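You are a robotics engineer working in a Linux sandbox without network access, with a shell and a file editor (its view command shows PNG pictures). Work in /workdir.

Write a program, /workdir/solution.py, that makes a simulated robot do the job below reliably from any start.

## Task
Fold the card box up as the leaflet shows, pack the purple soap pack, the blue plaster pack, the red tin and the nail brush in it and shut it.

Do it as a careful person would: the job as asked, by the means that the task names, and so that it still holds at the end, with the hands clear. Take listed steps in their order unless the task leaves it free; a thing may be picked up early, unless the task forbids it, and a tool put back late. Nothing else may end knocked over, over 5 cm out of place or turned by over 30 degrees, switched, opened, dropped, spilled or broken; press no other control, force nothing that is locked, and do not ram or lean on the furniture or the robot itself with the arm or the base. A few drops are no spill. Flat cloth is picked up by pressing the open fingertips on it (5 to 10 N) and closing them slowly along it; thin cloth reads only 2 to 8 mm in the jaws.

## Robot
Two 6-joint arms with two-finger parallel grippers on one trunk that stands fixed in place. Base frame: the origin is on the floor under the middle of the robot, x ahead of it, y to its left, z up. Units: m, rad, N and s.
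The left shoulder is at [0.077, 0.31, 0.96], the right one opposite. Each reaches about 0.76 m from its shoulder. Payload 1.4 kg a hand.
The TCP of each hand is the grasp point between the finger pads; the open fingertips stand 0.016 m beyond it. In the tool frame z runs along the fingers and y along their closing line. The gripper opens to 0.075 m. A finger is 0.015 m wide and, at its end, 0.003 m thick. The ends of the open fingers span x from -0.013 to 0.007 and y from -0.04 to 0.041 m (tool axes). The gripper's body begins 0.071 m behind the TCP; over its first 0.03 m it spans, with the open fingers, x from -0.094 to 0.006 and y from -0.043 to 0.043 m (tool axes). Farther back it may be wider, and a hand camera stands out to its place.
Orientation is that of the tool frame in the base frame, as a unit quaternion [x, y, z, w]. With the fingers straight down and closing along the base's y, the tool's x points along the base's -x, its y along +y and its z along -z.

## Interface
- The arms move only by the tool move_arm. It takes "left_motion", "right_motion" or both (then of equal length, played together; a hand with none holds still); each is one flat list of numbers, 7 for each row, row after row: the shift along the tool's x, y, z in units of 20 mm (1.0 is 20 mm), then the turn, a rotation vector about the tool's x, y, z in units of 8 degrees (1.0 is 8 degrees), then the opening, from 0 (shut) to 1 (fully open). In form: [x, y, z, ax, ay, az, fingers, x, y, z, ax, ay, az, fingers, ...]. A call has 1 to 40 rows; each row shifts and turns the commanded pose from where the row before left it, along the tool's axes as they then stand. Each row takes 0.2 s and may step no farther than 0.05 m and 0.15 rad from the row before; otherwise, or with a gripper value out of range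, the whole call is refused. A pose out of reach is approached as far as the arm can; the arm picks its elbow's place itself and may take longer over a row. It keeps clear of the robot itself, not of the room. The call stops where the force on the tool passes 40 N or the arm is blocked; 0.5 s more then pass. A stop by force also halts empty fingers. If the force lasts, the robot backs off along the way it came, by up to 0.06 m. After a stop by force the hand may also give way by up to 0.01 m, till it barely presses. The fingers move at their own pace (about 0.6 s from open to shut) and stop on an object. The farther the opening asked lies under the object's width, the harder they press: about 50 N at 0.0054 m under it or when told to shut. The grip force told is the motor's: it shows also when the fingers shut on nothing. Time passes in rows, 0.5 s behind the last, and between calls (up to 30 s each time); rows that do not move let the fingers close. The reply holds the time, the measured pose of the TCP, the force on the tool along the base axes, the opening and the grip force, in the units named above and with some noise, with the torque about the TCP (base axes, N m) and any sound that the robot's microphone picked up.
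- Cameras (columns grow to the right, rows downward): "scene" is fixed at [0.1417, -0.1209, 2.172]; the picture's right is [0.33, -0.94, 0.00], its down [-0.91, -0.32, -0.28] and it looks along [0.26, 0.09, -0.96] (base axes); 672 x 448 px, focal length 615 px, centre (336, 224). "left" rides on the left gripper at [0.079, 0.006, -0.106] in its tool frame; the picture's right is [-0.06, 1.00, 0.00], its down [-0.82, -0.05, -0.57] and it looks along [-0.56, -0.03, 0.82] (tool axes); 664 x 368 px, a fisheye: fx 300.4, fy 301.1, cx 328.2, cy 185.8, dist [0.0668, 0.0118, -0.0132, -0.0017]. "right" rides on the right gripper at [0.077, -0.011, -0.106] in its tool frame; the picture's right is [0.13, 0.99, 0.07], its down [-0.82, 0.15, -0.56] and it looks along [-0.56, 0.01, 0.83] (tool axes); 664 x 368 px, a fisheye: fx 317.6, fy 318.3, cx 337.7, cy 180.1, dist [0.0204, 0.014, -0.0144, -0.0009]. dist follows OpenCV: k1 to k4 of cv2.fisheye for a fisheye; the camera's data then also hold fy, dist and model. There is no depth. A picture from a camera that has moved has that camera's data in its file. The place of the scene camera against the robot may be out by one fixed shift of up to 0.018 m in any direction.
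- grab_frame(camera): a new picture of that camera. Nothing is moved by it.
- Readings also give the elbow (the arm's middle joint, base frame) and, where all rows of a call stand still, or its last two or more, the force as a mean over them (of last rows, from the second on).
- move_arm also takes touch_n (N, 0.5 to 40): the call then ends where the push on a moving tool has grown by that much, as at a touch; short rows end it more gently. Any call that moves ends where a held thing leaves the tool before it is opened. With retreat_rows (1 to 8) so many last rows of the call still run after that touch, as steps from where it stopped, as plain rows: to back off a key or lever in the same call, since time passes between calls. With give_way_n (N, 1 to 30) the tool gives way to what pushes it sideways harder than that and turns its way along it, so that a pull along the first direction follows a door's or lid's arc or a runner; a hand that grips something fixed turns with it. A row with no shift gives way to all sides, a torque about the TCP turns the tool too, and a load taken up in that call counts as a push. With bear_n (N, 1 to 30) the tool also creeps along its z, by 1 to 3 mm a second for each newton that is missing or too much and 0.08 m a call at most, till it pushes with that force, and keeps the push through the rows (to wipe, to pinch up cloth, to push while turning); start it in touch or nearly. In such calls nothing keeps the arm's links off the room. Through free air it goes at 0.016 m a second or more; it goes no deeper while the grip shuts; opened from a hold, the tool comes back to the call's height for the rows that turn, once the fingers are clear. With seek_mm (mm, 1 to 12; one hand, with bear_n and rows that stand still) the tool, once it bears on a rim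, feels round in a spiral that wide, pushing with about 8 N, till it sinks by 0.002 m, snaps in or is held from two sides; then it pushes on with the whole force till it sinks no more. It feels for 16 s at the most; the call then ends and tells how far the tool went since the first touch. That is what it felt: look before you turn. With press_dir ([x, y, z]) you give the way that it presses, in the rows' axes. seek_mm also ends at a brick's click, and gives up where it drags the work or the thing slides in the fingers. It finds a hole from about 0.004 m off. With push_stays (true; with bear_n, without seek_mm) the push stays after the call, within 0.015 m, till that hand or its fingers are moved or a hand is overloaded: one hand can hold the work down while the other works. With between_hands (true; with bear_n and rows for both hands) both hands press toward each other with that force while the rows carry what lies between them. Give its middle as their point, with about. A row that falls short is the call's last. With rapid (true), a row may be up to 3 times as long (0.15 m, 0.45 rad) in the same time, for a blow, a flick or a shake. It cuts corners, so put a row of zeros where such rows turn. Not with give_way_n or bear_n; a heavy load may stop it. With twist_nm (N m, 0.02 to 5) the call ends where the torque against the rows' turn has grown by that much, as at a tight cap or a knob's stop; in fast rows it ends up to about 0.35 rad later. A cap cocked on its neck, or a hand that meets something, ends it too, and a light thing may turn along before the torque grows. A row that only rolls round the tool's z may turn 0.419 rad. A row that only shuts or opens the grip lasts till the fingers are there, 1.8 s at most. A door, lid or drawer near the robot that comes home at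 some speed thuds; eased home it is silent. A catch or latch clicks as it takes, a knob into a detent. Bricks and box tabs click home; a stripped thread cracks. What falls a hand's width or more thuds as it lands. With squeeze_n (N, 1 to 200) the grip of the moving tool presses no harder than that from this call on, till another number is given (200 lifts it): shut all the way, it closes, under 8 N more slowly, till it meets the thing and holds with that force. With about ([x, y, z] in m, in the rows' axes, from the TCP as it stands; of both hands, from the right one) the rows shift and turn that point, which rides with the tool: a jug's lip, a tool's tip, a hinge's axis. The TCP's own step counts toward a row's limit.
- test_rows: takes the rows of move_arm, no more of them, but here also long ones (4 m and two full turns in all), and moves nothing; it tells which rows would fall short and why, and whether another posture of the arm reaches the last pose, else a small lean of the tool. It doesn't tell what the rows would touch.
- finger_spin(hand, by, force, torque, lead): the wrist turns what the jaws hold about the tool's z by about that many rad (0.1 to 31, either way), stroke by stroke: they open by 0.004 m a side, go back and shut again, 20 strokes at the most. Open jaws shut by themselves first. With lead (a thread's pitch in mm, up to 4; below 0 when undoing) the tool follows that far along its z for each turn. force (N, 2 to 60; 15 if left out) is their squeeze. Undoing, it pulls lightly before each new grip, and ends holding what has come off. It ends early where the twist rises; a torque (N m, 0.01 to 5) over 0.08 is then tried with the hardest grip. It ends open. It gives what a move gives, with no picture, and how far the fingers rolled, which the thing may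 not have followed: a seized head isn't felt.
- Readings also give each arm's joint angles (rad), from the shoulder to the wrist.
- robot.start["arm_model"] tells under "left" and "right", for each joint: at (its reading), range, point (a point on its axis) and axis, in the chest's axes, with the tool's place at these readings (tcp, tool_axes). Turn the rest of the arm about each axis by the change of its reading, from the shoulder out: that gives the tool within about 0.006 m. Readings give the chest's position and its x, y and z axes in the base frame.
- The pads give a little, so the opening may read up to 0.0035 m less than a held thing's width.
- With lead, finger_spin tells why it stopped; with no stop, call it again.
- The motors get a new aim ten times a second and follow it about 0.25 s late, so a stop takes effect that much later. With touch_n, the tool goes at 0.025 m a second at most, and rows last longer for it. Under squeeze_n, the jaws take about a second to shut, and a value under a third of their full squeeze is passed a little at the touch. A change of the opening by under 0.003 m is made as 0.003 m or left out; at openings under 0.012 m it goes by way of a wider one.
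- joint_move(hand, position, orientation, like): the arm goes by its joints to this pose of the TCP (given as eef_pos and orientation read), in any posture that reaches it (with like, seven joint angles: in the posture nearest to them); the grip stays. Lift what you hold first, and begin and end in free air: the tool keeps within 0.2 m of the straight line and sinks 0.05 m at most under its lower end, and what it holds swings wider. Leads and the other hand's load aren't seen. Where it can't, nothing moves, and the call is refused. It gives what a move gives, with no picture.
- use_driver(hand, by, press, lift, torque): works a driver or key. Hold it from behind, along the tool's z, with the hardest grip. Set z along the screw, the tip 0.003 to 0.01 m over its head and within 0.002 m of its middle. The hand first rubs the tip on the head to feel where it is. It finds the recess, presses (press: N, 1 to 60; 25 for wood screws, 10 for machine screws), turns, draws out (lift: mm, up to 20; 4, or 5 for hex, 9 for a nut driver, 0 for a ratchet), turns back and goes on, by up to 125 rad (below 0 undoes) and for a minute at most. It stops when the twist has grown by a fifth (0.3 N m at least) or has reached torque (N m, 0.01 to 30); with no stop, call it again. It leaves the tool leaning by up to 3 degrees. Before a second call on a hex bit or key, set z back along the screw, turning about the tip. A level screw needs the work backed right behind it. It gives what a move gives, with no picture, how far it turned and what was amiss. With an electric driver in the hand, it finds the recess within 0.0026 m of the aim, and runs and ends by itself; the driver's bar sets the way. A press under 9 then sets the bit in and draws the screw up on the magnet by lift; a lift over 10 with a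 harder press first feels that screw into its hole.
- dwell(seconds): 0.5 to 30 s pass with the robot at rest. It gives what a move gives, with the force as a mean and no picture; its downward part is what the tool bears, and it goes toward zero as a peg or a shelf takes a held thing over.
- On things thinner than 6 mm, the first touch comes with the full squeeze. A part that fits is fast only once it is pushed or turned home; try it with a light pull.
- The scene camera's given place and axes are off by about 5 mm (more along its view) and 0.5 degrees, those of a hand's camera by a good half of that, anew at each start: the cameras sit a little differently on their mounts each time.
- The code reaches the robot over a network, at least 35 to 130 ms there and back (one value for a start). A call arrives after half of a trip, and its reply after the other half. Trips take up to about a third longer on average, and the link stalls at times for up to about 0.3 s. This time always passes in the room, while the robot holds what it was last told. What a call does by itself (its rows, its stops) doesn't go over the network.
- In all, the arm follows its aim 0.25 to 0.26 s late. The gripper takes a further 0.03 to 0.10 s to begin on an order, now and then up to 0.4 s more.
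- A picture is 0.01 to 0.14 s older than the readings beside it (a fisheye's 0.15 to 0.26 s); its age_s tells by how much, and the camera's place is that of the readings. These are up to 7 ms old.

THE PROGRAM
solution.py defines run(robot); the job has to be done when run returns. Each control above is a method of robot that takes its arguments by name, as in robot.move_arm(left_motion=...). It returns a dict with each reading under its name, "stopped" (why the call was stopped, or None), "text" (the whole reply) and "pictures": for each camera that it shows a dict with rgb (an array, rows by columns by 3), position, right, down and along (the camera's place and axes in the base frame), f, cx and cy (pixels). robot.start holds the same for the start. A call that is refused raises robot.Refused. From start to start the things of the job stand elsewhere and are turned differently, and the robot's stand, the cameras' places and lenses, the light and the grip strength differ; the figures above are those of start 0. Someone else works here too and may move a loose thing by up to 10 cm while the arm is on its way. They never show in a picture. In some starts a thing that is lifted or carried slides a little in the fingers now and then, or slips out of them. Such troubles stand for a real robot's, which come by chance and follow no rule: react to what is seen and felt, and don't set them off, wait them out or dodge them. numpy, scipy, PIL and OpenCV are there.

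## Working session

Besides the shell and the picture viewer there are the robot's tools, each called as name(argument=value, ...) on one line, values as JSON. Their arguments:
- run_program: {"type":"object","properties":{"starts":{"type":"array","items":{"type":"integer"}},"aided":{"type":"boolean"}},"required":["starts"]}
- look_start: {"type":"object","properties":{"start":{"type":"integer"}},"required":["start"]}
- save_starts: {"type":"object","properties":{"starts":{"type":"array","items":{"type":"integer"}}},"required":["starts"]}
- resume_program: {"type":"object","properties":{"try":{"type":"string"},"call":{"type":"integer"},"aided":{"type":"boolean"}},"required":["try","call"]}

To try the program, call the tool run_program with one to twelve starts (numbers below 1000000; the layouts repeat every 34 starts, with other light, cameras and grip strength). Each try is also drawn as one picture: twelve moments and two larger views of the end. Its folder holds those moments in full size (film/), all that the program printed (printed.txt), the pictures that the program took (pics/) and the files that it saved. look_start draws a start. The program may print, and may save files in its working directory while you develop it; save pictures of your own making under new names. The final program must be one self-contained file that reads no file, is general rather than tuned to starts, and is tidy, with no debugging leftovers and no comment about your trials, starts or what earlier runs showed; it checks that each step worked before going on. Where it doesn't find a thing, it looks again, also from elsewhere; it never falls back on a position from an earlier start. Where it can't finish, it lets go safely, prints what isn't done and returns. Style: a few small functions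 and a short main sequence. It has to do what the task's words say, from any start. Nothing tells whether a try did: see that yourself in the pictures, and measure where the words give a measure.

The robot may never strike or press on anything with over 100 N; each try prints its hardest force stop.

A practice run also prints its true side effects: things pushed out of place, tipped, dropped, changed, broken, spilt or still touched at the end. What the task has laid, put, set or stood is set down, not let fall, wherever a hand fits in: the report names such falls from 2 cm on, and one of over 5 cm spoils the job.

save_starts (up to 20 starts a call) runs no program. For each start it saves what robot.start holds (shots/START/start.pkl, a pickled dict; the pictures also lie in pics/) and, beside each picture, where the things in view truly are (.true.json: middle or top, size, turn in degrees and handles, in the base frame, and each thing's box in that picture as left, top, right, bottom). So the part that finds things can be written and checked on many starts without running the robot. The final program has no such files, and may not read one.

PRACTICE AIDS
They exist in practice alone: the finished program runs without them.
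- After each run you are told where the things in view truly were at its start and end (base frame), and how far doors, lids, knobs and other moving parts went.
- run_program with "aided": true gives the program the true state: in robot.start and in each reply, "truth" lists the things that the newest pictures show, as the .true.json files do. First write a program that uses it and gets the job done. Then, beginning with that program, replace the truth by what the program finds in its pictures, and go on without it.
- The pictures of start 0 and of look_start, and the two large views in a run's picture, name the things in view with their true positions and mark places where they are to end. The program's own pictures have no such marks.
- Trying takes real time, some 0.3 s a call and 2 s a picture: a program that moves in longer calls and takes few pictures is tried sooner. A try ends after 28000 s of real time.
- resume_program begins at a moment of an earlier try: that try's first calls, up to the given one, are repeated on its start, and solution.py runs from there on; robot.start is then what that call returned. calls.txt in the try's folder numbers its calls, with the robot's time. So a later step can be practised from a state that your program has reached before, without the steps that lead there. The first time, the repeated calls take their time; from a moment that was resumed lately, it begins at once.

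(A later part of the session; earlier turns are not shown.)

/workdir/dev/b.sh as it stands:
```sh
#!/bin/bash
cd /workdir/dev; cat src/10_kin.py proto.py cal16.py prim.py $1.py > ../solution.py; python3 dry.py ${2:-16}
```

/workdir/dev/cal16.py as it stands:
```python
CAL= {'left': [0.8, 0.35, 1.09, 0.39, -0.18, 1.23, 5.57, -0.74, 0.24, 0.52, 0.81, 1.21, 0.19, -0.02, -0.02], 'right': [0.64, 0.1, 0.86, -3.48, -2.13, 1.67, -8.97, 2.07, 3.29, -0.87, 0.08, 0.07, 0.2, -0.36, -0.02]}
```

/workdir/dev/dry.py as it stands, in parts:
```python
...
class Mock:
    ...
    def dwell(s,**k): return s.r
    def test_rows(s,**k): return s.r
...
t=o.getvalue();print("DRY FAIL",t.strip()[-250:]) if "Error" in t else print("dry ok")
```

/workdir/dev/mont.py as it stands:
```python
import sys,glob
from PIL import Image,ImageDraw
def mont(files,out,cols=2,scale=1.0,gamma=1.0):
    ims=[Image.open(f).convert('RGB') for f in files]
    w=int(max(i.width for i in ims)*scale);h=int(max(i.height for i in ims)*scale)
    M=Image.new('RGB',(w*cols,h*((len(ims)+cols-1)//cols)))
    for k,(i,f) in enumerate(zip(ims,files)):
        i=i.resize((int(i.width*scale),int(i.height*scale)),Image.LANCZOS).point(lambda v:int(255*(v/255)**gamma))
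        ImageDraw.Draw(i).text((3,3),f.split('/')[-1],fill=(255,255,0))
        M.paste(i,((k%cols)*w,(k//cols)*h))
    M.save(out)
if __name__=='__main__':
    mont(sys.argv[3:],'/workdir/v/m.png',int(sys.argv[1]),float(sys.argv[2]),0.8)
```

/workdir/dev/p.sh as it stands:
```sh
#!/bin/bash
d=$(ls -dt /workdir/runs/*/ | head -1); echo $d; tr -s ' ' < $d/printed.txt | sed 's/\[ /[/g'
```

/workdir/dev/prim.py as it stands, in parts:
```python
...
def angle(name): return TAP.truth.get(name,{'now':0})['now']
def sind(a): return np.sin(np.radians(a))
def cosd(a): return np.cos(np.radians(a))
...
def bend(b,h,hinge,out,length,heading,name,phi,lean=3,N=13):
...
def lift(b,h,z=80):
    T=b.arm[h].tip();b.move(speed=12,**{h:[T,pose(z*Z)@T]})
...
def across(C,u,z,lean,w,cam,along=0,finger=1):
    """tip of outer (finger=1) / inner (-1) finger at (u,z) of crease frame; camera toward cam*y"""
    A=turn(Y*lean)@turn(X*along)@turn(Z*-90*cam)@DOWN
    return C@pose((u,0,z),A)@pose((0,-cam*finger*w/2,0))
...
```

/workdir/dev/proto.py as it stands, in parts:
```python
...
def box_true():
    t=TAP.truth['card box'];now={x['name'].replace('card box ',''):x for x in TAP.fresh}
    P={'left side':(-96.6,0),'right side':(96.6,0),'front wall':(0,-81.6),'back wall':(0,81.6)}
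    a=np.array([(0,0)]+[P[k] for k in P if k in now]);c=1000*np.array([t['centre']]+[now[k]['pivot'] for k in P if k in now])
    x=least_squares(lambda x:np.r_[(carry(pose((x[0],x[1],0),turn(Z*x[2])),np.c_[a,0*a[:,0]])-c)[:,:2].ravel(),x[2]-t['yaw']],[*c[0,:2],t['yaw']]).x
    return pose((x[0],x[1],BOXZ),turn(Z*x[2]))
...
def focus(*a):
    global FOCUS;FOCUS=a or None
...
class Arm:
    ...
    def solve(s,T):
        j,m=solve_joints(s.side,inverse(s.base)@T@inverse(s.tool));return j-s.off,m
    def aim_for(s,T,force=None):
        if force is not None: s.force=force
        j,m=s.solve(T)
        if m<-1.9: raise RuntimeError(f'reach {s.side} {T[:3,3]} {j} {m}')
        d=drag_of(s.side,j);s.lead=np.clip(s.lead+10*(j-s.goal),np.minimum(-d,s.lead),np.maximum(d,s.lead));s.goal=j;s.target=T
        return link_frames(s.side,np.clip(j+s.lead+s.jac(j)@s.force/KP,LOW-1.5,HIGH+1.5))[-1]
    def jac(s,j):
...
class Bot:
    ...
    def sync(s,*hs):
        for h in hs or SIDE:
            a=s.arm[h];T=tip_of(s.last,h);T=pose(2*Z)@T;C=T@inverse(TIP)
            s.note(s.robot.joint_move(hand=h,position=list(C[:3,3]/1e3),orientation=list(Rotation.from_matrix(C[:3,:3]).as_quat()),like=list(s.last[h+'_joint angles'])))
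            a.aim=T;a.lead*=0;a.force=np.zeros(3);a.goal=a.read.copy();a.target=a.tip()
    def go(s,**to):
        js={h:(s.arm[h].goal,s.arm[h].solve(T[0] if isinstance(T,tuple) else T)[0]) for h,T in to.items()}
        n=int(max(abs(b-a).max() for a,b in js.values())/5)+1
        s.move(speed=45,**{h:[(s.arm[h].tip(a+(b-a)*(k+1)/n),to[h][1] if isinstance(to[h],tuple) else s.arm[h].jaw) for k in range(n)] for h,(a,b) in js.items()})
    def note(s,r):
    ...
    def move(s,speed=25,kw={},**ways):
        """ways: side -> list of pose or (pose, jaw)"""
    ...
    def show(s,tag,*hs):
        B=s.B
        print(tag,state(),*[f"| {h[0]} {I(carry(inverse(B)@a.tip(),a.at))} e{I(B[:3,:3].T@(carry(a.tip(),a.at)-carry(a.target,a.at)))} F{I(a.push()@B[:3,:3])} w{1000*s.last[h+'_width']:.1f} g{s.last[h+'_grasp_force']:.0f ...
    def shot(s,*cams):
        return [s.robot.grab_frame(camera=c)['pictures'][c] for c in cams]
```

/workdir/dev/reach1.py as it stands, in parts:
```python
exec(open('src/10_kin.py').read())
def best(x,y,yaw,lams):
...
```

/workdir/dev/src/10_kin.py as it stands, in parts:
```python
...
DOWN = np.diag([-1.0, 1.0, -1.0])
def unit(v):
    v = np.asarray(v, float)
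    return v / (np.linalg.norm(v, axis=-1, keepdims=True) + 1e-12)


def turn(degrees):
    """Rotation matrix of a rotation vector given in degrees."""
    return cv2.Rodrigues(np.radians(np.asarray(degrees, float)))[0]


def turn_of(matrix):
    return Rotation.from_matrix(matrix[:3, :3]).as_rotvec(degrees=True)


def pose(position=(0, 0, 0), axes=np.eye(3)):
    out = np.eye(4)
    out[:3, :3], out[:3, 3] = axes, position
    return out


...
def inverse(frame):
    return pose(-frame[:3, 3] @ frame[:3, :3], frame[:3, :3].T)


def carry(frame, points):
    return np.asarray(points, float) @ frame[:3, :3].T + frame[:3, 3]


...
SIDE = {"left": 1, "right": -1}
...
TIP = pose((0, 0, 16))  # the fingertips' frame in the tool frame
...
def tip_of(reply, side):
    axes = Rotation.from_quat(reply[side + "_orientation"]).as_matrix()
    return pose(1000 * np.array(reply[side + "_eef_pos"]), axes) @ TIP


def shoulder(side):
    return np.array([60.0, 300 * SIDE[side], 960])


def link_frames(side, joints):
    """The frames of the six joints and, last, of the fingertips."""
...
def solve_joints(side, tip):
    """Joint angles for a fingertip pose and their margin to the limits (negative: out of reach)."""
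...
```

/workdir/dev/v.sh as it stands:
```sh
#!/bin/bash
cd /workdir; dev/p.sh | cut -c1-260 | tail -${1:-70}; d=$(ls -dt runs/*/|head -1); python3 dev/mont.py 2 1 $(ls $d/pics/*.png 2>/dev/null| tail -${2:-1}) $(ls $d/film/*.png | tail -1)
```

```bash
cd /workdir; cat dev/e4.py dev/e5.py; for r in 007 008 009; do echo $r; tr -s ' ' < runs/${r}_start16/printed.txt | cut -c1-200 | head -30; done
```

```text
for h in CAL: CAL[h][9:]=[0]*6
CAL['left'][8]+=4.5;CAL['right'][8]+=2
def main(robot):
    b=Bot(robot,CAL);b.B=B=box_true();L,R=b.arm['left'],b.arm['right']
    at=lambda x,y,z,lean=0,fy=0:B@pose((x,y,z),turn(X*lean)@DOWN)@pose((0,-fy,0))
    for h,o,s,edge,hinge,hold,name,leans in(('left','right',1,328,285.6,(-30,150),'lid flap',(15,30,45,58)),('right','left',-1,-187.5,-139.4,(-40,20),'inner wall',(58,45,30,15))):
        b.arm[o].at=np.zeros(3);b.arm[h].at=np.array([0,s*37.5,0])
        b.move(**{h:(at(0,edge+s*10,60,-s*leans[0],s*37.5),75),o:(at(*hold,60),0)})
        b.move(**{o:at(*hold,8)});b.move(speed=5,**{o:[at(*hold,0),(at(*hold,0),0,(0,0,-15))]});b.show('hold',o)
        for lean in leans:
            P=lambda y,z:at(0,y,z,-s*lean,s*37.5);z0=-1.5+3*np.sin(np.radians(lean))
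            b.move(**{h:[P(edge+s*6,15)]});b.move(speed=5,**{h:[P(edge+s*6,z0),(P(edge+s*6,z0),75,(0,0,-2))]});b.show(f'lean{lean}',h)
            b.move(speed=3,**{h:[(P(edge-s*2,z0),75,(0,-s*3,-2))]});b.show(' in',h)
            b.move(speed=3,**{h:[(P(edge-s*2,z0),75,(0,-s*6,-2))]});b.show(' in',h);b.shot(h)
            r=abs(edge-hinge)-2
            for th in(5,10,20,30,45,60):
                t=np.radians(th);b.move(speed=3,**{h:[(P(hinge+s*r*np.cos(t),z0+r*np.sin(t)),75,(0,-s*5*np.cos(t)-s*np.sin(t),-5*np.sin(t)+np.cos(t)))]});b.show(f' th{th}',h)
                if th>5 and TAP.truth[name]['now']<1: break
            b.move(**{h:P(edge+s*6,60)});b.show(' rel')
            if TAP.truth[name]['now']>3: b.note(robot.dwell(seconds=10));b.show('dwell');break
        b.move(**{o:at(*hold,70)})
for h in CAL: CAL[h][9:]=[0]*6
CAL['left'][8]+=4.5;CAL['right'][8]+=2
def main(robot):
    b=Bot(robot,CAL);b.B=B=box_true();L,R=b.arm['left'],b.arm['right']
    def hold(o,x,y):
        b.arm[o].at=np.zeros(3);d=unit((carry(B,(x,y,0))-shoulder(o))*(1,1,0));A=turn(np.cross(d,Z)*20)@DOWN
        P=lambda z:B@pose((x,y,z),A)
        b.move(**{o:[(P(70),0),P(8)]});b.move(speed=5,**{o:[P(1),(P(1),0,(0,0,-15))]});b.show('hold',o);return P(70)
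    def lift(h,hinge,out,length,heading,lean,angles,name):
        hinge=np.array(hinge,float);out=np.array(out,float)
        A=turn(np.cross(-out,Z)*lean)@turn(Z*heading)@DOWN;f=np.sign(A[:,1]@out)*37.5;b.arm[h].at=np.array([0,f,0])
        z0=-1.5+3*np.sin(np.radians(lean));rad=lambda t:out*np.cos(np.radians(t))+Z*np.sin(np.radians(t))
        P=lambda r,t,z=0:B@pose(hinge+r*rad(t)+Z*(z0+z),A)@pose((0,-f,0))
        b.move(**{h:[(P(length+7,0,70),75),P(length+7,0,15)]});b.move(speed=5,**{h:[P(length+7,0),(P(length+7,0),75,(0,0,-2))]})
        b.move(speed=3,**{h:[(P(length-2,0),75,-3*out-2*Z),(P(length-2,0),75,-6*out-2*Z)]});b.show(' in',h)
        for t in angles:
            b.move(speed=3,**{h:[(P(length-2,t),75,-5*rad(t)+1.5*rad(t+90))]});b.show(f' th{t}',h)
        b.shot(h,'scene')
        b.move(speed=4,**{h:P(length+25,t)});b.show(' rel')
        b.note(robot.dwell(seconds=10));b.show('dwell');b.move(**{h:P(length+25,t,50)})
    up=hold('left',-30,220)
    lift('right',(-96.6,-20,0),-X,51.2,90,15,(5,15,30,45,60,75,90),'left side')
    b.move(left=[up,pose((0,100,0))@up]);up=hold('right',-50,140)
    lift('left',(20,285.6,0),Y,42.6,0,30,(5,15,30,45,60),'lid flap')
    b.move(right=up);b.note(robot.dwell(seconds=30));b.show('dwell')
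007
hold #2 box 412,-129,743 1 t0 | l [-34.7 221.7 2. ] e[-4.7 1.7 1. ] F[ 0.5 -0.2 -15.4]
 in #5 box 413,-129,743 1 t0 | r [-144.8 -19.4 1. ] e[1. 0.6 1.7] F[ 6.5 -0.2 -5.2]
 th5 #6 box 415,-128,743 1 t0 ls=1 | r [-142.7 -20.3 2.5] e[ 2.9 -0.3 -1. ] F[4.5 0.3 2.5]
 th15 #7 box 417,-128,749 2 t3 l=3 ls=2 | r [-140.3 -20.2 10.3] e[ 3.8 -0.2 -1.8] F[3.9 0.2 3.2]
!! stopped stopped in row 5 (left hand): the force on the tool passed its limit at 40 N (the readings are from after the stop); the commanded pose is now the measured one
 th30 #8 box 417,-128,743 2 t0 ls=1 | r [-121.2 -11.4 24.2] e[18. 8.6 0.3] F[ 2. -0.6 0.7]
 th45 #9 box 417,-128,743 2 t0 ls=1 | r [-135.3 -22.2 21.7] e[ -3.9 -2.2 -12.4] F[ 2.9 -1. 2.5]
 th60 #10 box 417,-128,743 2 t0 ls=1 | r [-131.5 -24.5 26.6] e[-10.3 -4.5 -15.3] F[ 2.7 -0.6 4.1]
 th75 #11 box 417,-128,743 2 t0 ls=1 | r [-132.5 -30.6 22. ] e[-23.1 -10.6 -24.8] F[2.6 0.3 8.6]
 th90 #12 box 417,-128,743 2 t0 ls=1 | r [-130.9 -33.8 20.3] e[-34.3 -13.8 -28.2] F[2.9 0.4 8.4]
 rel #15 box 417,-128,743 2 t0 ls=1
dwell #16 box 417,-128,743 2 t0 ls=1
!! stopped stopped in row 5 (right hand): the force on the tool passed its limit at 40 N (the readings are from after the stop); the commanded pose is now the measured one
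hold #20 box 417,-126,743 1 t0 ls=1 | r [-90.4 118. 2.2] e[-40.4 -22. 1.2] F[ 2.3 2.1 -21.2]
 in #23 box 417,-126,743 1 t0 ls=1 | l [ 57.3 272.4 42.1] e[ 37.3 -53.8 42.1] F[-2. 3.3 -6.8]
 th5 #24 box 417,-126,743 1 t0 ls=1 | l [ 55.8 273.7 51.2] e[ 35.8 -52.3 47.6] F[-1.8 2.9 -7.4]
 th15 #25 box 417,-126,743 1 t0 ls=1 | l [ 56.8 272.7 59. ] e[ 36.8 -52.1 48.5] F[-1.9 2.7 -8.3]
 th30 #26 box 417,-126,743 1 t0 ls=1 | l [ 55.9 272.1 65.9] e[ 35.9 -48.6 45.6] F[ -2. 1.5 -10.8]
 th45 #27 box 417,-126,743 1 t0 ls=1 | l [ 53.2 269.7 70.4] e[ 33.2 -44.6 41.7] F[ -1.9 0.8 -12.6]
 th60 #28 box 417,-126,743 1 t0 ls=1 | l [ 52.6 266.8 73. ] e[ 32.6 -39.1 37.8] F[ -1.7 0.7 -12.4]
 rel #31 box 417,-126,743 1 t0 ls=1
dwell #32 box 417,-126,743 1 t0 ls=1
dwell #35 box 417,-126,743 1 t0 ls=1
 
008
Traceback (most recent call last):
 File "solution.py", line 114, in run
 try: main(TAP)
 ~~~~^^^^^
 File "solution.py", line 218, in main
 pinch('right',(96.6,-30,0),X,51.2,-90,'right side',(5,15,30,45))
 ~~~~~^^^^^^^^^^^^^^^^^^^^^^^^^^^^^^^^^^^^^^^^^^^^^^^^^^^^^^^^^^^
 File "solution.py", line 207, in pinch
 t0=TAP.truth[name]['now'];w0=70;w1=d+length*np.cos(np.radians(t0));b.arm[h].at=np.array([0,f*12,0]);p0=-3.5
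 ~~~~~~~~~^^^^^^
KeyError: 'right side'

 
009
right side #2 box 412,-129,742 1 t0 | r [113.3 -31.3 -1. ] e[-2.3 -1.3 -1.1] F[ 0.1 -0.2 -3.1] w71.9 g0 r[-0.5 0.2 0.2]
 in #3 box 413,-129,743 1 t0 | r [115.3 -31.1 -1.2] e[ 6.7 -1.1 -1.7] F[ -0.6 0. -10.1] w56.4 g0 r[-0.3 -1.4 -0.1]
 sq #4 box 413,-129,743 1 t0 rs=1 | r [112.5 -31.4 -1.3] e[ 4.3 -1.4 -1.8] F[-0.6 -0. -9.5] w46.2 g5 r[-0.3 -1.1 -0.1]
 phi5 #5 box 413,-129,742 1 t0 rs=9 | r [ 96.6 -31.8 0. ] e[ 8.4 -1.8 -1.1] F[ -0.8 0.5 -11.8] w46.2 g5 r[-0. -1.6 -0.3]
 phi15 #6 box 414,-130,743 1 t0 | r [ 88.6 -33.7 -4.1] e[ 0.3 -3.7 -4.5] F[-1. -0.1 -8.1] w25.4 g0 r[-0.9 -0.3 -0.5]
 phi30 #7 box 414,-131,743 0 t0 | r [ 76.7 -35.5 -12.9] e[-3. -5.5 -7. ] F[-1.1 0.2 -8.8] w0.0 g0 r[-0.9 0.8 -0.9]
 phi45 #8 box 411,-131,743 0 t0 | r [ 75.2 -37. -19.9] e[ 2.1 -7. -1.9] F[ -0.5 1. -11.3] w0.0 g0 r[-0.5 -0.3 -1.4]
 rel #9 box 408,-130,743 0 t0 
dwell #11 box 408,-130,743 0 t0 
right side #13 box 408,-130,743 0 t0 | r [115.1 -29.4 -1.9] e[-0.5 0.6 -2. ] F[ 0.2 -0.4 -3. ] w69.8 g0 r[-0.4 -0. 0.4]
 in #14 box 409,-130,743 0 t0 | r [115.8 -29.6 -1.9] e[ 7.2 0.4 -2.5] F[-0.7 -0.4 -8.8] w56.4 g0 r[-0.2 -1.8 0.1]
 sq #15 box 410,-130,743 0 t0 | r [112.3 -28.9 -2.2] e[ 4.2 1.1 -2.7] F[-0.4 -0.6 -8.5] w48.4 g5 r[-0.2 -1.1 0.1]
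 phi15 #16 box 410,-131,743 0 t0 | r [ 90.7 -30.3 -3.2] e[ 1.4 -0.3 -3.8] F[ -0.8 0. -11.2] w35.0 g0 r[ 0.5 -0.5 -0.3]
 phi30 #17 box 410,-133,742 -1 t0 | r [ 73.3 -38.1 -13.9] e[-10.5 -8.1 -10.3] F[ -0.4 0.7 -10.2] w0.0 g7 r[-1.2 1.9 -0.6]
 phi45 #18 box 409,-133,743 -1 t0 | r [ 74. -38.2 -21.4] e[ 0.9 -8.2 -3.4] F[ -0.5 1.2 -11.2] w0.0 g7 r[-0.7 0.1 -1.6]
 rel #19 box 405,-131,743 -1 t0 
dwell #21 box 405,-131,743 -1 t0 
right side #23 box 405,-131,743 -1 t0 | r [114.6 -30.2 -1.6] e[-1. -0.2 -1.7] F[ 0. -0.3 -3.2] w69.8 g0 r[-0.3 -0. 0.2]
 in #24 box 406,-131,743 -1 t0 | r [114.8 -29.6 -2.5] e[ 6.1 0.4 -3. ] F[-0.7 -0.4 -8.9] w55.8 g0 r[-0.1 -1.5 0.1]
 sq #25 box 407,-131,743 -1 t0 | r [112.1 -29.4 -2.2] e[ 3.9 0.6 -2.8] F[-0.5 -0.3 -9.5] w48.0 g6 r[-0. -1. 0.]
 phi15 #26 box 406,-133,743 -2 t0 | r [ 87.3 -32.7 -3.6] e[-1.8 -2.7 -4.2] F[ -0.4 0.3 -11.1] w30.7 g0 r[-0.1 0.3 -0.4]
 phi30 #27 box 407,-135,742 -2 t0 | r [ 73.1 -37.3 -14.3] e[-8.9 -7.3 -9.7] F[ -0.7 0.5 -10. ] w0.0 g18 r[-0.9 1.6 -0.8]
 rel #28 box 401,-134,743 -3 t0 
dwell #30 box 401,-134,743 -3 t0 
lid flap #32 box 401,-134,743 -3 t0 | l [ -2.1 303.5 -0.5] e[-2.1 -1.1 -0.6] F[ 0.3 0.3 -4.5] w71.9 g0 r[-0.1 0.5 -0. ]
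 in #33 box 401,-133,743 -3 t0 | l [ -2.3 302.3 -1.7] e[-2.3 8.9 -2.5] F[ -0.3 -1.8 -14.2] w47.7 g0 r[1.3 1.1 0. ]
 sq #34 box 401,-132,743 -3 t0 | l [ -3. 299. -2.3] e[-3. 6.1 -3.1] F[ -0.2 -1.2 -13.2] w37.5 g10 r[0.9 1.2 0.1]
 phi5 #35 box 401,-132,743 -3 t0 lf=10 | l [ -2. 286.7 -0.8] e[-2. 9.6 -1.9] F[ -0.2 -1.5 -12. ] w37.5 g9 r[1.9 0.8 0.2]
 phi15 #36 box 401,-132,743 -3 t0 lf=19 | l [ -1.4 286.3 -0.3] e[-1.4 9.1 -0.6] F[-0.1 -1.6 -9.3] w37.5 g9 r[1.1 0.6 0.2]
 phi30 #37 box 401,-132,743 -3 t0 lf=34 | l [ -2.3 284.5 -1.3] e[-2.3 6.9 -0.5] F[ 0.2 -1.4 -9.2] w37.5 g9 r[1.1 0.6 0.2]
```

```bash
cd /workdir/dev; cat > e15.py <<'EOF'
def main(robot):
    import re
    rng=np.random.default_rng(0);out=[]
    T0={h:tip_of(robot.start,h) for h in SIDE}
    def row(a,b,g):
        d=TIP@inverse(a)@b@inverse(TIP);return [float(v) for v in(*d[:3,3]/20,*turn_of(d)/8,g)]
    while len(out)<220:
        c=np.array([rng.uniform(330,480),rng.uniform(-80,80),780]);T={}
        for h in SIDE:
            r=unit((c-shoulder(h))*(1,1,0));g=np.degrees(np.arctan2(r[1],r[0]))
            T[h]=pose(c+(h=='right')*np.array([rng.uniform(-110,110),0,rng.uniform(-20,60)]),turn(np.cross(r,Z)*rng.uniform(0,35)+r*rng.uniform(-25,25))@turn(Z*(g+rng.uniform(-100,100)))@DOWN)
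        A=pose(-330*Y)@T['right'];E=pose(30*Y)@T['right']
        if min(solve_joints('left',T['left'])[1],solve_joints('right',A)[1],solve_joints('right',E)[1])<4: continue
        g=float(rng.integers(2))
        try: t=robot.test_rows(left_motion=row(T0['left'],T['left'],0)+[0.]*7,right_motion=row(T0['right'],A,g)+row(A,E,g))['text']
        except robot.Refused as e: t='refused '+str(e)
        out.append((T['left'],A,E,g,t))
        if len(out)<4: print(t[:300])
    pickle.dump(out,open('probe.pkl','wb'));TAP.log=[]
EOF
./b.sh e15
```

```text
dry ok
```

run_program(starts=[16], aided=true)

```text
start 16: the program ran to its end; ended at 13 s after 220 calls; force stops 0; side effects: none; picture: runs/027_start16/film.png
truly, at the start (base frame, m): card box middle [0.412, -0.129, 0.742], turned 1.0 degrees; purple soap pack middle [0.484, 0.269, 0.752], turned 66.0 degrees; card box inside top [0.412, -0.127, 0.744], turned 1.0 degrees; blue plaster pack middle [0.373, -0.433, 0.75], turned -16.0 degrees; red tin middle [0.596, 0.329, 0.75], turned -70.0 degrees; nail brush middle [0.553, -0.408, 0.752], turned 9.0 degrees; card box lid flap middle [0.408, 0.178, 0.742], turned to 0.0 degrees (shut 90.0, open 0.0); card box inner wall middle [0.414, -0.294, 0.742], turned to -0.0 degrees (shut 90.0, open 0.0); card box left front ear middle [0.291, -0.238, 0.742], turned to -0.0 degrees (shut 90.0, open 0.0); card box wall top middle [0.414, -0.265, 0.742], turned to -0.0 degrees (shut 90.0, open 0.0); card box left lid wing middle [0.297, 0.082, 0.742], turned to 0.0 degrees (shut 90.0, open 0.0); card box front wall middle [0.413, -0.236, 0.742], turned to -0.0 degrees (shut 90.0, open 0.0); card box lid middle [0.409, 0.08, 0.742], turned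 to 0.0 degrees (shut 90.0, open 0.0)
truly, at the end (base frame, m): card box middle [0.412, -0.129, 0.742], turned 1.0 degrees; purple soap pack middle [0.484, 0.269, 0.752], turned 66.0 degrees; card box inside top [0.412, -0.127, 0.744], turned 1.0 degrees; blue plaster pack middle [0.373, -0.433, 0.75], turned -16.0 degrees; red tin middle [0.596, 0.329, 0.75], turned -70.0 degrees; nail brush middle [0.553, -0.408, 0.752], turned 9.0 degrees; card box lid flap middle [0.408, 0.178, 0.742], turned to 0.0 degrees (shut 90.0, open 0.0); card box inner wall middle [0.414, -0.294, 0.742], turned to -0.0 degrees (shut 90.0, open 0.0); card box left front ear middle [0.291, -0.238, 0.742], turned to -0.0 degrees (shut 90.0, open 0.0); card box wall top middle [0.414, -0.265, 0.742], turned to -0.0 degrees (shut 90.0, open 0.0); card box left lid wing middle [0.297, 0.082, 0.742], turned to 0.0 degrees (shut 90.0, open 0.0); card box front wall middle [0.413, -0.236, 0.742], turned to -0.0 degrees (shut 90.0, open 0.0); card box lid middle [0.409, 0.08, 0.742], turned to 0.0 degrees (shut 90.0, open 0.0)
truly, parts that move: card box lid flap turns from 90 (shut) to 0 (open) degrees: 0 at the start, 0 to 0 on the way, 0 at the end; card box inner wall turns from 90 (shut) to 0 (open) degrees: -0 at the start, -0 to -0 on the way, -0 at the end; card box left front ear turns from 90 (shut) to 0 (open) degrees: -0 at the start, -0 to -0 on the way, -0 at the end; card box wall top turns from 90 (shut) to 0 (open) degrees: -0 at the start, -0 to -0 on the way, -0 at the end; card box left lid wing turns from 90 (shut) to 0 (open) degrees: 0 at the start, 0 to 0 on the way, 0 at the end; card box front wall turns from 90 (shut) to 0 (open) degrees: -0 at the start, -0 to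 -0 on the way, -0 at the end; card box lid turns from 90 (shut) to 0 (open) degrees: 0 at the start, 0 to 0 on the way, 0 at the end
```

```bash
cd /workdir; dev/p.sh | cut -c1-400; python3 -c "
import pickle,glob,re,collections
o=pickle.load(open(sorted(glob.glob('runs/*/probe.pkl'))[-1],'rb'))
for k,v in collections.Counter(re.sub(r'\d+\.\d+','N',x[-1]) for x in o).most_common(8): print(v,k[:400])"
```

```text
/workdir/runs/027_start16/
right hand would fall short: row 2 (row 2: the arm would meet the other arm; short by 0.093 m and 0.0 rad; another posture of the arm reaches the last pose)
right hand would fall short: row 1, 2 (row 1: the arm would meet the robot's body; short by 0.031 m and 0.122 rad; no clear posture reaches the last pose from here; it does with the tool turned by [-0.14, 0.209, 0.07] rad about the base axes)
right hand would fall short: row 2 (row 2: the arm would meet the other arm; short by 0.176 m and 0.0 rad; another posture of the arm reaches the last pose)
 
184 right hand would fall short: row 2 (row 2: the arm would meet the other arm; short by N m and N rad; another posture of the arm reaches the last pose)
31 every row is in reach
2 right hand would fall short: row 2 (row 2: the arm would meet the robot's body; short by N m and N rad; no clear posture reaches the last pose from here; it does with the tool turned by [-N, N, -N] rad about the base axes)
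1 right hand would fall short: row 1, 2 (row 1: the arm would meet the robot's body; short by N m and N rad; no clear posture reaches the last pose from here; it does with the tool turned by [-N, N, N] rad about the base axes)
1 right hand would fall short: row 1, 2 (row 1: the arm would meet the robot's body; short by N m and N rad; no clear posture reaches the last pose from here; it does with the tool turned by [N, N, N] rad about the base axes)
1 right hand would fall short: row 1, 2 (row 1: the arm would meet the robot's body; short by N m and N rad; no clear posture reaches the last pose from here; it does with the tool turned by [-N, N, -N] rad about the base axes)
```

```bash
cd /workdir/dev; cat > self0.py <<'EOF'
exec(open('src/10_kin.py').read())
import pickle,re
np.set_printoptions(suppress=True,precision=0,linewidth=200)
o=pickle.load(open('../runs/027_start16/probe.pkl','rb'))
D=[]
for L,A,E,g,t in o:
    m=re.search(r'row 2 \(row 2: the arm would meet the other arm; short by ([\d.]+)',t)
    if m:
        T=pose(-Y*1000*float(m[1]))@E
        D.append((link_frames('left',solve_joints('left',L)[0]),link_frames('right',solve_joints('right',T)[0]),g))
# capsules: frame idx, a, b, r
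def caps(p,g):
    w=37.5*g
    return [(6,(0,w,0),(-25,w+8,-75),p[0]),(6,(0,-w,0),(-25,-w-8,-75),p[0]),
      (6,(-44,-p[1],-p[2]),(-44,p[1],-p[2]),p[3]),(6,(-44,0,-130),(-44,0,-182),p[4]),(6,(0,0,-120),(p[5],0,-p[6]),p[7]),(6,(p[5],0,-p[6]),(p[5],0,-p[6]),p[8]),
      (3,(0,0,0),(0,0,-74),p[9]),(3,(p[10],0,-74),(p[11],0,-74),p[12]),(2,(60,0,60),(245,0,60),p[13])]
s=np.linspace(0,1,14)[:,None]
def pts(F,p,g):
    c=caps(p,g);return np.concatenate([carry(F[k],np.array(a)*(1-s)+np.array(b)*s) for k,a,b,r in c]),np.repeat([x[3] for x in c],len(s))
def gap(p,d,who=False):
    a,ra=pts(d[0],p,0);b,rb=pts(d[1],p,d[2]);M=np.linalg.norm(a[:,None]-b,axis=2)-ra[:,None]-rb
    return tuple(np.array(np.unravel_index(M.argmin(),M.shape))//len(s)) if who else M.min()
p0=np.array([15,15,105,50,35,85,128,12,25,38,-30,30,35,38.])
f=lambda p:np.r_[[gap(p,d) for d in D],(p-p0)*.05]
print(np.percentile(f(p0)[:len(D)],[0,5,25,50,75,95,100]))
p=least_squares(f,p0,loss='soft_l1',f_scale=4).x;print(p);r=f(p)[:len(D)];print(np.percentile(r,[0,5,25,50,75,95,100]))
import collections
print(collections.Counter(tuple(sorted(map(int,gap(p,d,True)))) for d in D))
for i in np.argsort(-abs(r))[:12]: print(round(r[i]),[int(v) for v in gap(p,D[i],True)],D[i][2])
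EOF
python3 self0.py
```

```text
[-59. -47. -28. -13.   6.  22.  37.]
[-26.   2. 106.  42.  24.  98. 155.  -8.  -0.  38.  57.  57.  40.  53.]
[-25.  -9.  -4.  -0.   3.  12.  30.]
Counter({(7, 7): 82, (7, 8): 31, (6, 7): 16, (2, 7): 16, (2, 2): 12, (5, 7): 8, (2, 4): 6, (5, 6): 4, (2, 5): 3, (0, 2): 2, (8, 8): 2, (4, 7): 2})
30 [8, 7] 0.0
26 [2, 2] 1.0
-25 [5, 2] 0.0
-21 [8, 8] 1.0
19 [2, 7] 0.0
19 [7, 2] 1.0
17 [7, 2] 0.0
15 [7, 7] 1.0
15 [7, 2] 0.0
-15 [2, 2] 0.0
13 [7, 5] 0.0
13 [8, 7] 1.0
```

```bash
cd /workdir/dev; cat > self1.py <<'EOF'
exec(open('self0.py').read().split('# capsules')[0])
S0=np.array([(6,-44,22,-105,42),(6,-44,-22,-105,42),(6,-44,0,-145,32),(6,30,0,-120,12),(6,85,0,-130,20),(4,0,0,0,35),(3,57,0,-74,40),(3,40,0,-30,35),(3,0,0,0,38),(2,200,0,60,35),(2,150,0,60,35),(2,100,0,60,35),(6,-20,0,-50,20)],float)
K=S0[:,0].astype(int);FL=np.array([d[0] for d in D])[:,K];FR=np.array([d[1] for d in D])[:,K]
def M(p):
    p=p.reshape(-1,4);c=np.c_[p[:,:3],np.ones(len(p))];a=np.einsum('nkij,kj->nki',FL,c)[...,:3];b=np.einsum('nkij,kj->nki',FR,c)[...,:3]
    return (np.linalg.norm(a[:,:,None]-b[:,None],axis=3)-p[:,3,None]-p[:,3]).reshape(len(D),-1)
p0=S0[:,1:].ravel();print(np.percentile(M(p0).min(1),[0,5,25,50,75,95,100]))
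p=least_squares(lambda p:np.r_[M(p).min(1),(p-p0)*.15],p0,loss='soft_l1',f_scale=4).x
print(np.c_[K,p.reshape(-1,4)]);r=M(p).min(1);print(np.percentile(r,[0,5,25,50,75,95,100]))
import collections
print(collections.Counter(tuple(sorted(divmod(int(i),len(K)))) for i in M(p).argmin(1)).most_common(12))
EOF
python3 self1.py
```

```text
[-47. -33. -20.  -8.   1.  13.  19.]
[[   6.  -86.   45.  -90.   13.]
 [   6.  -97.  -21.  -75.   12.]
 [   6.  -53.   14. -132.   23.]
 [   6.   51.    3. -131.    9.]
 [   6.  104.    2. -144.   -3.]
 [   4.    3.   -1.  -11.   32.]
 [   3.   69.   -2.  -76.   34.]
 [   3.   52.    1.  -38.   31.]
 [   3.    7.    2.   -3.   51.]
 [   2.  201.   -3.   60.   38.]
 [   2.  145.   -2.   56.   39.]
 [   2.  100.    0.   60.   35.]
 [   6.  -21.  -11.  -51.    8.]]
[-22.  -6.  -2.   0.   2.   6.  23.]
[((6, 6), 59), ((6, 8), 32), ((5, 6), 13), ((0, 6), 11), ((1, 6), 7), ((6, 7), 6), ((2, 6), 6), ((0, 0), 5), ((0, 1), 5), ((4, 6), 4), ((4, 5), 4), ((3, 6), 4)]
```

```bash
cd /workdir/dev
cat >> src/10_kin.py <<'EOF'


BULK = np.array(  # the arm as balls: link, centre, radius
    [(6, x, y, -100, 17) for x in (-82, -44, -6) for y in (-34, 34)]
    + [(6, -44, 0, -135, 31), (6, 45, 0, -131, 12), (6, 88, 0, -133, 24), (6, -50, 0, -65, 12)]
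    + [(4, 0, 0, -5, 34), (3, 69, 0, -76, 36), (3, 52, 0, -38, 32), (3, 5, 0, 0, 50)]
    + [(2, x, 0, 60, 39) for x in (200, 150, 100, 50)]
    + [(6, -6, 0, -18, 14), (6, -15, 0, -38, 20), (6, -18, 0, -65, 26)],
    float,
)


def balls(side, joints):
    frames = np.array(link_frames(side, joints))[BULK[:, 0].astype(int)]
    return np.einsum("kij,kj->ki", frames[:, :3, :3], BULK[:, 1:4]) + frames[:, :3, 3]
EOF
cat > src/20_card.py <<'EOF'


# ---------------------------------------------------------------- the blank
# Its frame: origin in the middle of the bottom, in the card's mid-plane, y toward the lid.

HALF = 1.5  # half the card's thickness


def mirrored(half):
    return half + [(-x, y) for x, y in half[::-1]]


def cut_pattern():
    """Each panel's parent, a point on its crease, its direction from there and its outline."""
    cut = {
        "bottom": (None, (0, 0), Y, mirrored([(96.6, -81.6), (96.6, 81.6)])),
        "front": ("bottom", (0, -81.6), -Y, mirrored([(98, -132.7), (98, -81.6)])),
        "rim": ("front", (0, -132.7), -Y, mirrored([(94, -139.4), (94, -132.7)])),
        "inner": ("rim", (0, -139.4), -Y, mirrored(
            [(37, -187.5), (38, -190.3), (69, -190.3), (70, -187.5), (91.5, -187.5), (94, -139.4)])),
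        "back": ("bottom", (0, 81.6), Y, mirrored([(98, 81.6), (98, 132.5)])),
        "lid": ("back", (0, 132.5), Y, mirrored([(93.5, 132.5), (93.5, 285.6)])),
        "flap": ("lid", (0, 285.6), Y, mirrored([(88, 285.6), (76.5, 328)])),
    }
    side = np.array([(96.6, -78.3), (147.8, -78.3), (147.8, 78.3), (96.6, 78.3)])
    ear = np.array([(100, 78.3), (145.5, 78.3), (145.5, 119), (135.5, 137), (100, 137)])
    wing = np.array([(92, 140), (103, 143), (113, 151), (125, 167), (135.5, 187), (135.5, 262.5), (92, 279)])
    for s in (1, -1):
        cut["side", s] = ("bottom", (96.6 * s, 0), s * X, side * (s, 1))
        cut["wing", s] = ("lid", (92 * s, 222), s * X, wing * (s, 1))
        for e in (1, -1):
            cut["ear", s, e] = (("side", s), (96.6 * s, 78.3 * e), e * Y, ear * (s, e))
    return cut


PARENT, CREASE, OUTLINE = {}, {}, {}  # a crease's frame: x into its panel, z off the inner face
for name, (parent, point, out, outline) in cut_pattern().items():
    PARENT[name], CREASE[name] = parent, pose((*point, 0), np.c_[out, np.cross(Z, out), Z])
    OUTLINE[name] = carry(inverse(CREASE[name]), np.c_[outline, np.zeros(len(outline))])


def panel_frames(place, angles):
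    """The frame of each panel at its crease, for a blank at this place folded by these angles."""
    frames = {}
    for name, parent in PARENT.items():
        flat = frames[parent] @ inverse(CREASE[parent]) if parent else place
        frames[name] = flat @ CREASE[name] @ pose(axes=turn(-Y * angles.get(name, 0)))
    return frames


def card_distance(points, frames):
    """How far each point is from the nearest of these panels."""
    gaps = []
    for name, frame in frames.items():
        local = carry(inverse(frame), points)
        gaps.append(np.linalg.norm(local - np.clip(local, OUTLINE[name].min(0), OUTLINE[name].max(0)), axis=-1))
    return np.min(gaps, axis=0) - HALF
EOF
sed -i 's#cat src/10_kin.py proto.py#cat src/10_kin.py src/20_card.py proto.py#' b.sh
cat >> prim.py <<'EOF'
from itertools import product
TN={'front':'front wall','rim':'wall top','inner':'inner wall','back':'back wall','lid':'lid','flap':'lid flap'}
for s,n in((1,'right'),(-1,'left')): TN.update({('side',s):n+' side',('wing',s):n+' lid wing',('ear',s,1):n+' back ear',('ear',s,-1):n+' front ear'})
def angles(): return {k:angle(v) for k,v in TN.items()}
def short(*ks): focus(*[''.join(w[0] for w in TN[k].split()) for k in ks])
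OTHER={'left':'right','right':'left'}
def natural(h,p,lean,sway=0,roll=0):
    r=unit((p-shoulder(h))*(1,1,0));g=np.degrees(np.arctan2(r[1],r[0]))
    return pose(p,turn(np.cross(r,Z)*lean+r*sway)@turn(Z*(g+roll))@DOWN)
def swept(b,h,Ts):
    js=[b.arm[h].solve(T) for T in Ts];return np.concatenate([balls(h,j) for j,m in js]),np.tile(BULK[:,4],len(js)),min(m for j,m in js)
def hold2(b,h,spots,Ts,near,N=12,ang=None):
    b.B=B=box_true();c,r,_=swept(b,OTHER[h],Ts);best=None
    Fs=[{k:f for k,f in panel_frames(B,a).items() if carry(f,OUTLINE[k])[:,2].max()>B[2,3]+8} for a in [angles()]+[dict(list(angles().items())+list(a.items())) for a in ang or []]]
    for xy,l,s,ro in product(spots,(5,20,35),(-25,0,25),(-70,-35,0,35,70)):
        T=natural(h,carry(B,(*xy,2)),l,s,ro);U=pose(80*Z)@T;c2,r2,m=swept(b,h,[T,U]);n=len(BULK);c2,r2=c2[:n],r2[:n]
        g=(np.linalg.norm(c[:,None]-c2,axis=2)-r[:,None]-r2).min();k=min([(card_distance(c2,F)-r2).min() for F in Fs if F]+[(c2[:,2]-B[2,3]-r2)[:-3].min()])
        sc=min(g-8,k,3*m,14)-.03*np.hypot(*(np.array(xy)-near))-.05*np.hypot(l,s)-.01*abs(ro)
        if best is None or sc>best[0]: best=(sc,T,U,f'{xy} l{l} s{s} r{ro} g{g:.0f} k{k:.0f} m{m:.0f}')
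    sc,T,U,txt=best;b.arm[h].at=np.zeros(3)
    b.go(**{h:(U,2)});b.move(**{h:pose(12*Z)@T});b.move(speed=6,**{h:[T,(T,2,-N*Z)]});b.show('hold '+txt,h)
def park(b,h,z=900): b.go(**{h:pose((380,330*SIDE[h],z),DOWN)})
def sweep2(b,h,name,at,cam,lean=25,along=0,end=168,r=36,spots=None):
    short(name);b.B=B=box_true();C=B@CREASE[name]@pose((0,at,0));a=b.arm[h];R=C[:3,:3];L=OUTLINE[name][:,0].max();t0=angles()[name]
    P=lambda u,z,w:next(T for T in (across(C,u,z,k,w,cam,along) for k in np.arange(lean,-40,-1)) if a.solve(T)[1]>0)
    arc=lambda t,r,w=36:(P(r*cosd(t)+1.5*sind(t),r*sind(t)-1.5*cosd(t),w),w,R@np.array([-sind(t),0,cosd(t)])*(.365*t+11)*1.6/r)
    w=60;z0=max(1,min(L*sind(t0)-14,r))
    way=[(P(L*cosd(t0),z0,w),w,R@(-1,0,0)),(P(L*cosd(t0+15),z0+10,w),w,R@(-3,0,.5))]+[arc(t,r+4*(t<60),w if t<60 else 36) for t in (50,75,100,125,150,end) if t>t0+20]
    hold2(b,OTHER[h],spots or list(product((-60,0,60),(-50,0,50))),[x[0] for x in way],carry(inverse(B),C[:3,3])[:2],ang=[{name:t} for t in(90,130,170)]);a.at=np.array([0,cam*20.,0])
    b.go(**{h:(P(L+5,75,w),w)});b.move(**{h:[P(L*cosd(t0)+12,z0+10,w)]});b.move(speed=6,**{h:[P(L*cosd(t0)+12,z0,w)]+way[:1]});b.show('under',h)
    b.move(speed=6,**{h:way[1:-4]});b.show(' 75',h)
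    b.move(speed=8,**{h:way[-4:-2]});b.show(' 125',h)
    b.move(speed=8,**{h:way[-2:]});b.show(' end',h)
    b.move(speed=12,**{h:[arc(t,r)[:2] for t in(140,110)]+[arc(95,L+25)[:2]]});b.show(' rel')
EOF
cat > e14.py <<'EOF'
def main(robot):
    b=Bot(robot,CAL);b.sync()
    b.go(right=pose((300,-200,850),turn(Z*-90)@DOWN))
    bend(b,'right',(-96.6,-20,0),-X,51.2,-90,'left side',50)
    park(b,'right')
    sweep2(b,'right',('side',-1),30,-1)
    park(b,'right');focus();b.note(robot.dwell(seconds=.5));b.shot('right');b.show('end')
EOF
cat e11.py; ./b.sh e14
```

```text
def main(robot):
    b=Bot(robot,CAL)
    near=('right',(-96.6,-50,0),-X,51.2,90,'left side')
    b.move(right=pose((380,-200,860),DOWN))
    for k in range(4):
        bend(b,*near,60)
        if angle(near[-1])>50: break
    b.move(right=pose((380,-200,860),DOWN));b.shot('scene')
    hold(b,'left',(0,255))
    for sx,sy in((1,-1),(1,1),(-1,1),(-1,-1)):
        ear(b,'right',sx,sy);b.move(right=pose((400,-150,850),DOWN))
    b.move(right=pose((380,-200,930),DOWN));focus();b.note(robot.dwell(seconds=.5));b.shot('right');b.show('end')
dry ok
```

resume_program(try="019_start16", call=19, aided=true)

```text
start 16: the program ran to its end; ended at 52 s after 4 calls; force stops 0; side effects: none; picture: runs/028_start16/film.png
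truly, at the start (base frame, m): card box middle [0.412, -0.129, 0.742], turned 1.0 degrees; purple soap pack middle [0.484, 0.269, 0.752], turned 66.0 degrees; card box inside top [0.412, -0.127, 0.744], turned 1.0 degrees; blue plaster pack middle [0.373, -0.433, 0.75], turned -16.0 degrees; red tin middle [0.596, 0.329, 0.75], turned -70.0 degrees; nail brush middle [0.553, -0.408, 0.752], turned 9.0 degrees; card box lid flap middle [0.408, 0.178, 0.742], turned to 0.0 degrees (shut 90.0, open 0.0); card box inner wall middle [0.414, -0.294, 0.742], turned to -0.0 degrees (shut 90.0, open 0.0); card box left front ear middle [0.291, -0.238, 0.742], turned to -0.0 degrees (shut 90.0, open 0.0); card box wall top middle [0.414, -0.265, 0.742], turned to -0.0 degrees (shut 90.0, open 0.0); card box left lid wing middle [0.297, 0.082, 0.742], turned to 0.0 degrees (shut 90.0, open 0.0); card box front wall middle [0.413, -0.236, 0.742], turned to -0.0 degrees (shut 90.0, open 0.0); card box lid middle [0.409, 0.08, 0.742], turned to 0.0 degrees (shut 90.0, open 0.0)
truly, at the end (base frame, m): card box middle [0.419, -0.12, 0.743], turned -1.0 degrees; purple soap pack middle [0.484, 0.269, 0.752], turned 66.0 degrees; card box inside top [0.419, -0.118, 0.744], turned -1.0 degrees; blue plaster pack middle [0.373, -0.433, 0.75], turned -16.0 degrees; red tin middle [0.596, 0.329, 0.75], turned -70.0 degrees; nail brush middle [0.553, -0.408, 0.752], turned 9.0 degrees; card box left side middle [0.297, -0.117, 0.743], turned to 0.1 degrees (shut 90.0, open 0.0); card box left front ear middle [0.295, -0.225, 0.743], turned to 0.0 degrees (shut 90.0, open 0.0); card box left back ear middle [0.299, -0.011, 0.743], turned to 0.2 degrees (shut 90.0, open 0.0); card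 box front wall middle [0.417, -0.227, 0.743], turned to -0.0 degrees (shut 90.0, open 0.0); card box wall top middle [0.417, -0.256, 0.742], turned to 0.0 degrees (shut 90.0, open 0.0); card box back wall middle [0.421, -0.012, 0.742], turned to -0.0 degrees (shut 90.0, open 0.0); card box inner wall middle [0.416, -0.284, 0.742], turned to -0.0 degrees (shut 90.0, open 0.0); card box right side middle [0.522, -0.121, 0.767], turned to 76.8 degrees (shut 90.0, open 0.0); card box left lid wing middle [0.311, 0.095, 0.743], turned to 0.0 degrees (shut 90.0, open 0.0); card box right front ear middle [0.521, -0.229, 0.767], turned to -3.3 degrees (shut 90.0, open 0.0)
truly, parts that move: card box lid flap turns from 90 (shut) to 0 (open) degrees: 0 at the start, 0 to 0 on the way, 0 at the end; card box inner wall turns from 90 (shut) to 0 (open) degrees: -0 at the start, -0 to -0 on the way, -0 at the end; card box left front ear turns from 90 (shut) to 0 (open) degrees: -0 at the start, -0 to -0 on the way, 0 at the end; card box wall top turns from 90 (shut) to 0 (open) degrees: -0 at the start, -0 to -0 on the way, 0 at the end; card box left lid wing turns from 90 (shut) to 0 (open) degrees: 0 at the start, 0 to 0 on the way, 0 at the end; card box front wall turns from 90 (shut) to 0 (open) degrees: -0 at the start, -0 to -0 on the way, -0 at the end; card box lid turns from 90 (shut) to 0 (open) degrees: 0 at the start, 0 to 0 on the way, 0 at the end; card box right side turns from 90 (shut) to 0 (open) degrees: 76.8 at the start, 76.8 to 76.8 on the way, 76.8 at the end
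```

```bash
cd /workdir; dev/v.sh
```

```text
/workdir/runs/028_start16/
 >> right hand out of reach, approached as far as the arm can: row 5 (row 5: joint 6 at its end (1 is at the shoulder); short by 0.007 m and 0.0 rad)
 File "solution.py", line 187, in run
 File "solution.py", line 426, in main
 File "solution.py", line 308, in bend
 File "solution.py", line 277, in move
 File "solution.py", line 263, in send
 if 'out of reach' in r['text']: raise RuntimeError('short')
RuntimeError: short
 
```

```bash
cd /workdir/dev; python3 -c "
import pickle,numpy as np
s=pickle.load(open('../shots/16/start.pkl','rb'))
for h in ('left','right'):
  m=s['arm_model'][h];print([np.degrees(j['range']).round(1).tolist() for j in (m['joints'].values() if isinstance(m['joints'],dict) else m['joints'])])
"; sed -i 's/LOW-1.5,HIGH+1.5/LOW,HIGH+[0,0,0,1,0,0]/' proto.py
cat > e14.py <<'EOF'
def main(robot):
    b=Bot(robot,CAL);b.sync()
    b.go(right=pose((300,-200,850),turn(Z*90)@DOWN))
    bend(b,'right',(-96.6,-20,0),-X,51.2,90,'left side',50)
    park(b,'right')
    sweep2(b,'right',('side',-1),30,1)
    park(b,'right');focus();b.note(robot.dwell(seconds=.5));b.shot('right');b.show('end')
EOF
./b.sh e14
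```

```text
dry okTraceback (most recent call last):
  File "<string>", line 5, in <module>
    m=s['arm_model'][h];print([np.degrees(j['range']).round(1).tolist() for j in (m['joints'].values() if isinstance(m['joints'],dict) else m['joints'])])
                                                                                                                     ~^^^^^^^^^^
KeyError: 'joints'
```

resume_program(try="019_start16", call=19, aided=true)

```text
start 16: the program ran to its end; ended at 106 s after 26 calls; force stops 0; side effects: cw kit is still touched; picture: runs/029_start16/film.png
truly, at the start (base frame, m): card box middle [0.412, -0.129, 0.742], turned 1.0 degrees; purple soap pack middle [0.484, 0.269, 0.752], turned 66.0 degrees; card box inside top [0.412, -0.127, 0.744], turned 1.0 degrees; blue plaster pack middle [0.373, -0.433, 0.75], turned -16.0 degrees; red tin middle [0.596, 0.329, 0.75], turned -70.0 degrees; nail brush middle [0.553, -0.408, 0.752], turned 9.0 degrees; card box lid flap middle [0.408, 0.178, 0.742], turned to 0.0 degrees (shut 90.0, open 0.0); card box inner wall middle [0.414, -0.294, 0.742], turned to -0.0 degrees (shut 90.0, open 0.0); card box left front ear middle [0.291, -0.238, 0.742], turned to -0.0 degrees (shut 90.0, open 0.0); card box wall top middle [0.414, -0.265, 0.742], turned to -0.0 degrees (shut 90.0, open 0.0); card box left lid wing middle [0.297, 0.082, 0.742], turned to 0.0 degrees (shut 90.0, open 0.0); card box front wall middle [0.413, -0.236, 0.742], turned to -0.0 degrees (shut 90.0, open 0.0); card box lid middle [0.409, 0.08, 0.742], turned to 0.0 degrees (shut 90.0, open 0.0)
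truly, at the end (base frame, m): card box middle [0.443, -0.125, 0.742], turned 7.0 degrees; purple soap pack middle [0.484, 0.269, 0.752], turned 66.0 degrees; card box inside top [0.442, -0.123, 0.744], turned 7.0 degrees; blue plaster pack middle [0.373, -0.433, 0.75], turned -16.0 degrees; red tin middle [0.596, 0.329, 0.75], turned -70.0 degrees; nail brush middle [0.553, -0.408, 0.752], turned 9.0 degrees; card box right back ear middle [0.532, -0.006, 0.767], turned to -3.6 degrees (shut 90.0, open 0.0); card box back wall middle [0.429, -0.019, 0.742], turned to 0.0 degrees (shut 90.0, open 0.0); card box right side middle [0.544, -0.112, 0.767], turned to 76.4 degrees (shut 90.0, open 0.0); card box lid middle [0.415, 0.083, 0.743], turned to -0.0 degrees (shut 90.0, open 0.0); card box right lid wing middle [0.526, 0.1, 0.743], turned to 0.1 degrees (shut 90.0, open 0.0); card box right front ear middle [0.56, -0.218, 0.767], turned to -3.3 degrees (shut 90.0, open 0.0); card box front wall middle [0.457, -0.231, 0.743], turned to -0.0 degrees (shut 90.0, open 0.0); card box left back ear middle [0.309, -0.035, 0.751], turned to 0.2 degrees (shut 90.0, open 0.0); card box left side middle [0.323, -0.141, 0.751], turned to 19.7 degrees (shut 90.0, open 0.0); card box left front ear middle [0.337, -0.247, 0.751], turned to 0.0 degrees (shut 90.0, open 0.0)
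truly, parts that move: card box lid flap turns from 90 (shut) to 0 (open) degrees: 0 at the start, 0 to 0 on the way, 0 at the end; card box inner wall turns from 90 (shut) to 0 (open) degrees: -0 at the start, -0 to -0 on the way, -0 at the end; card box left front ear turns from 90 (shut) to 0 (open) degrees: -0 at the start, -0 to -0 on the way, 0 at the end; card box wall top turns from 90 (shut) to 0 (open) degrees: -0 at the start, -0 to -0 on the way, 0 at the end; card box left lid wing turns from 90 (shut) to 0 (open) degrees: 0 at the start, 0 to 0 on the way, 0 at the end; card box front wall turns from 90 (shut) to 0 (open) degrees: -0 at the start, -0 to -0 on the way, -0 at the end; card box lid turns from 90 (shut) to 0 (open) degrees: 0 at the start, 0 to 0 on the way, -0 at the end; card box right side turns from 90 (shut) to 0 (open) degrees: 76.8 at the start, 76.4 to 76.8 on the way, 76.4 at the end
```

```bash
cd /workdir; dev/v.sh
```

```text
/workdir/runs/029_start16/
left side pinch #9 box 418,-119,742 -1 t0 | r -123,-22,1 e-3,-2,0 F0,0,-14 w44.3 g14
 tilt #10 box 418,-119,742 -1 t0 ls=46 | r -101,-21,5 e-1,-1,-2 F3,1,-8 w44.3 g14
 rel #12 box 420,-119,743 -1 t0 ls=15
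hold (60, 50) l20 s-25 r0 g57 k14 m7 #16 box 420,-119,742 -1 t0 ls=15 | l 55,49,1 e-5,-1,-1 F0,0,-12 w0.9 g0
under #19 box 420,-119,742 -1 t0 ls=15 | r -150,-34,5 e-13,-4,0 F6,-2,-11 w60.8 g1
 75 #20 box 424,-123,742 2 t0 ls=42 | r -126,-38,26 e-17,-8,-7 F4,0,-1 w36.6 g2
 125 #21 box 437,-125,742 6 t0 ls=39 | r -112,-48,19 e-33,-18,-11 F7,0,-6 w36.9 g3
 end #22 box 443,-125,742 8 t0 ls=16 | r -115,-55,0 e-52,-25,-8 F9,-1,-15 w36.9 g4
 rel #23 box 443,-125,742 7 t0 ls=20
end #26 box 443,-125,742 7 t0 rs=76 rfe=-3 rbe=-4 ls=20
 
```

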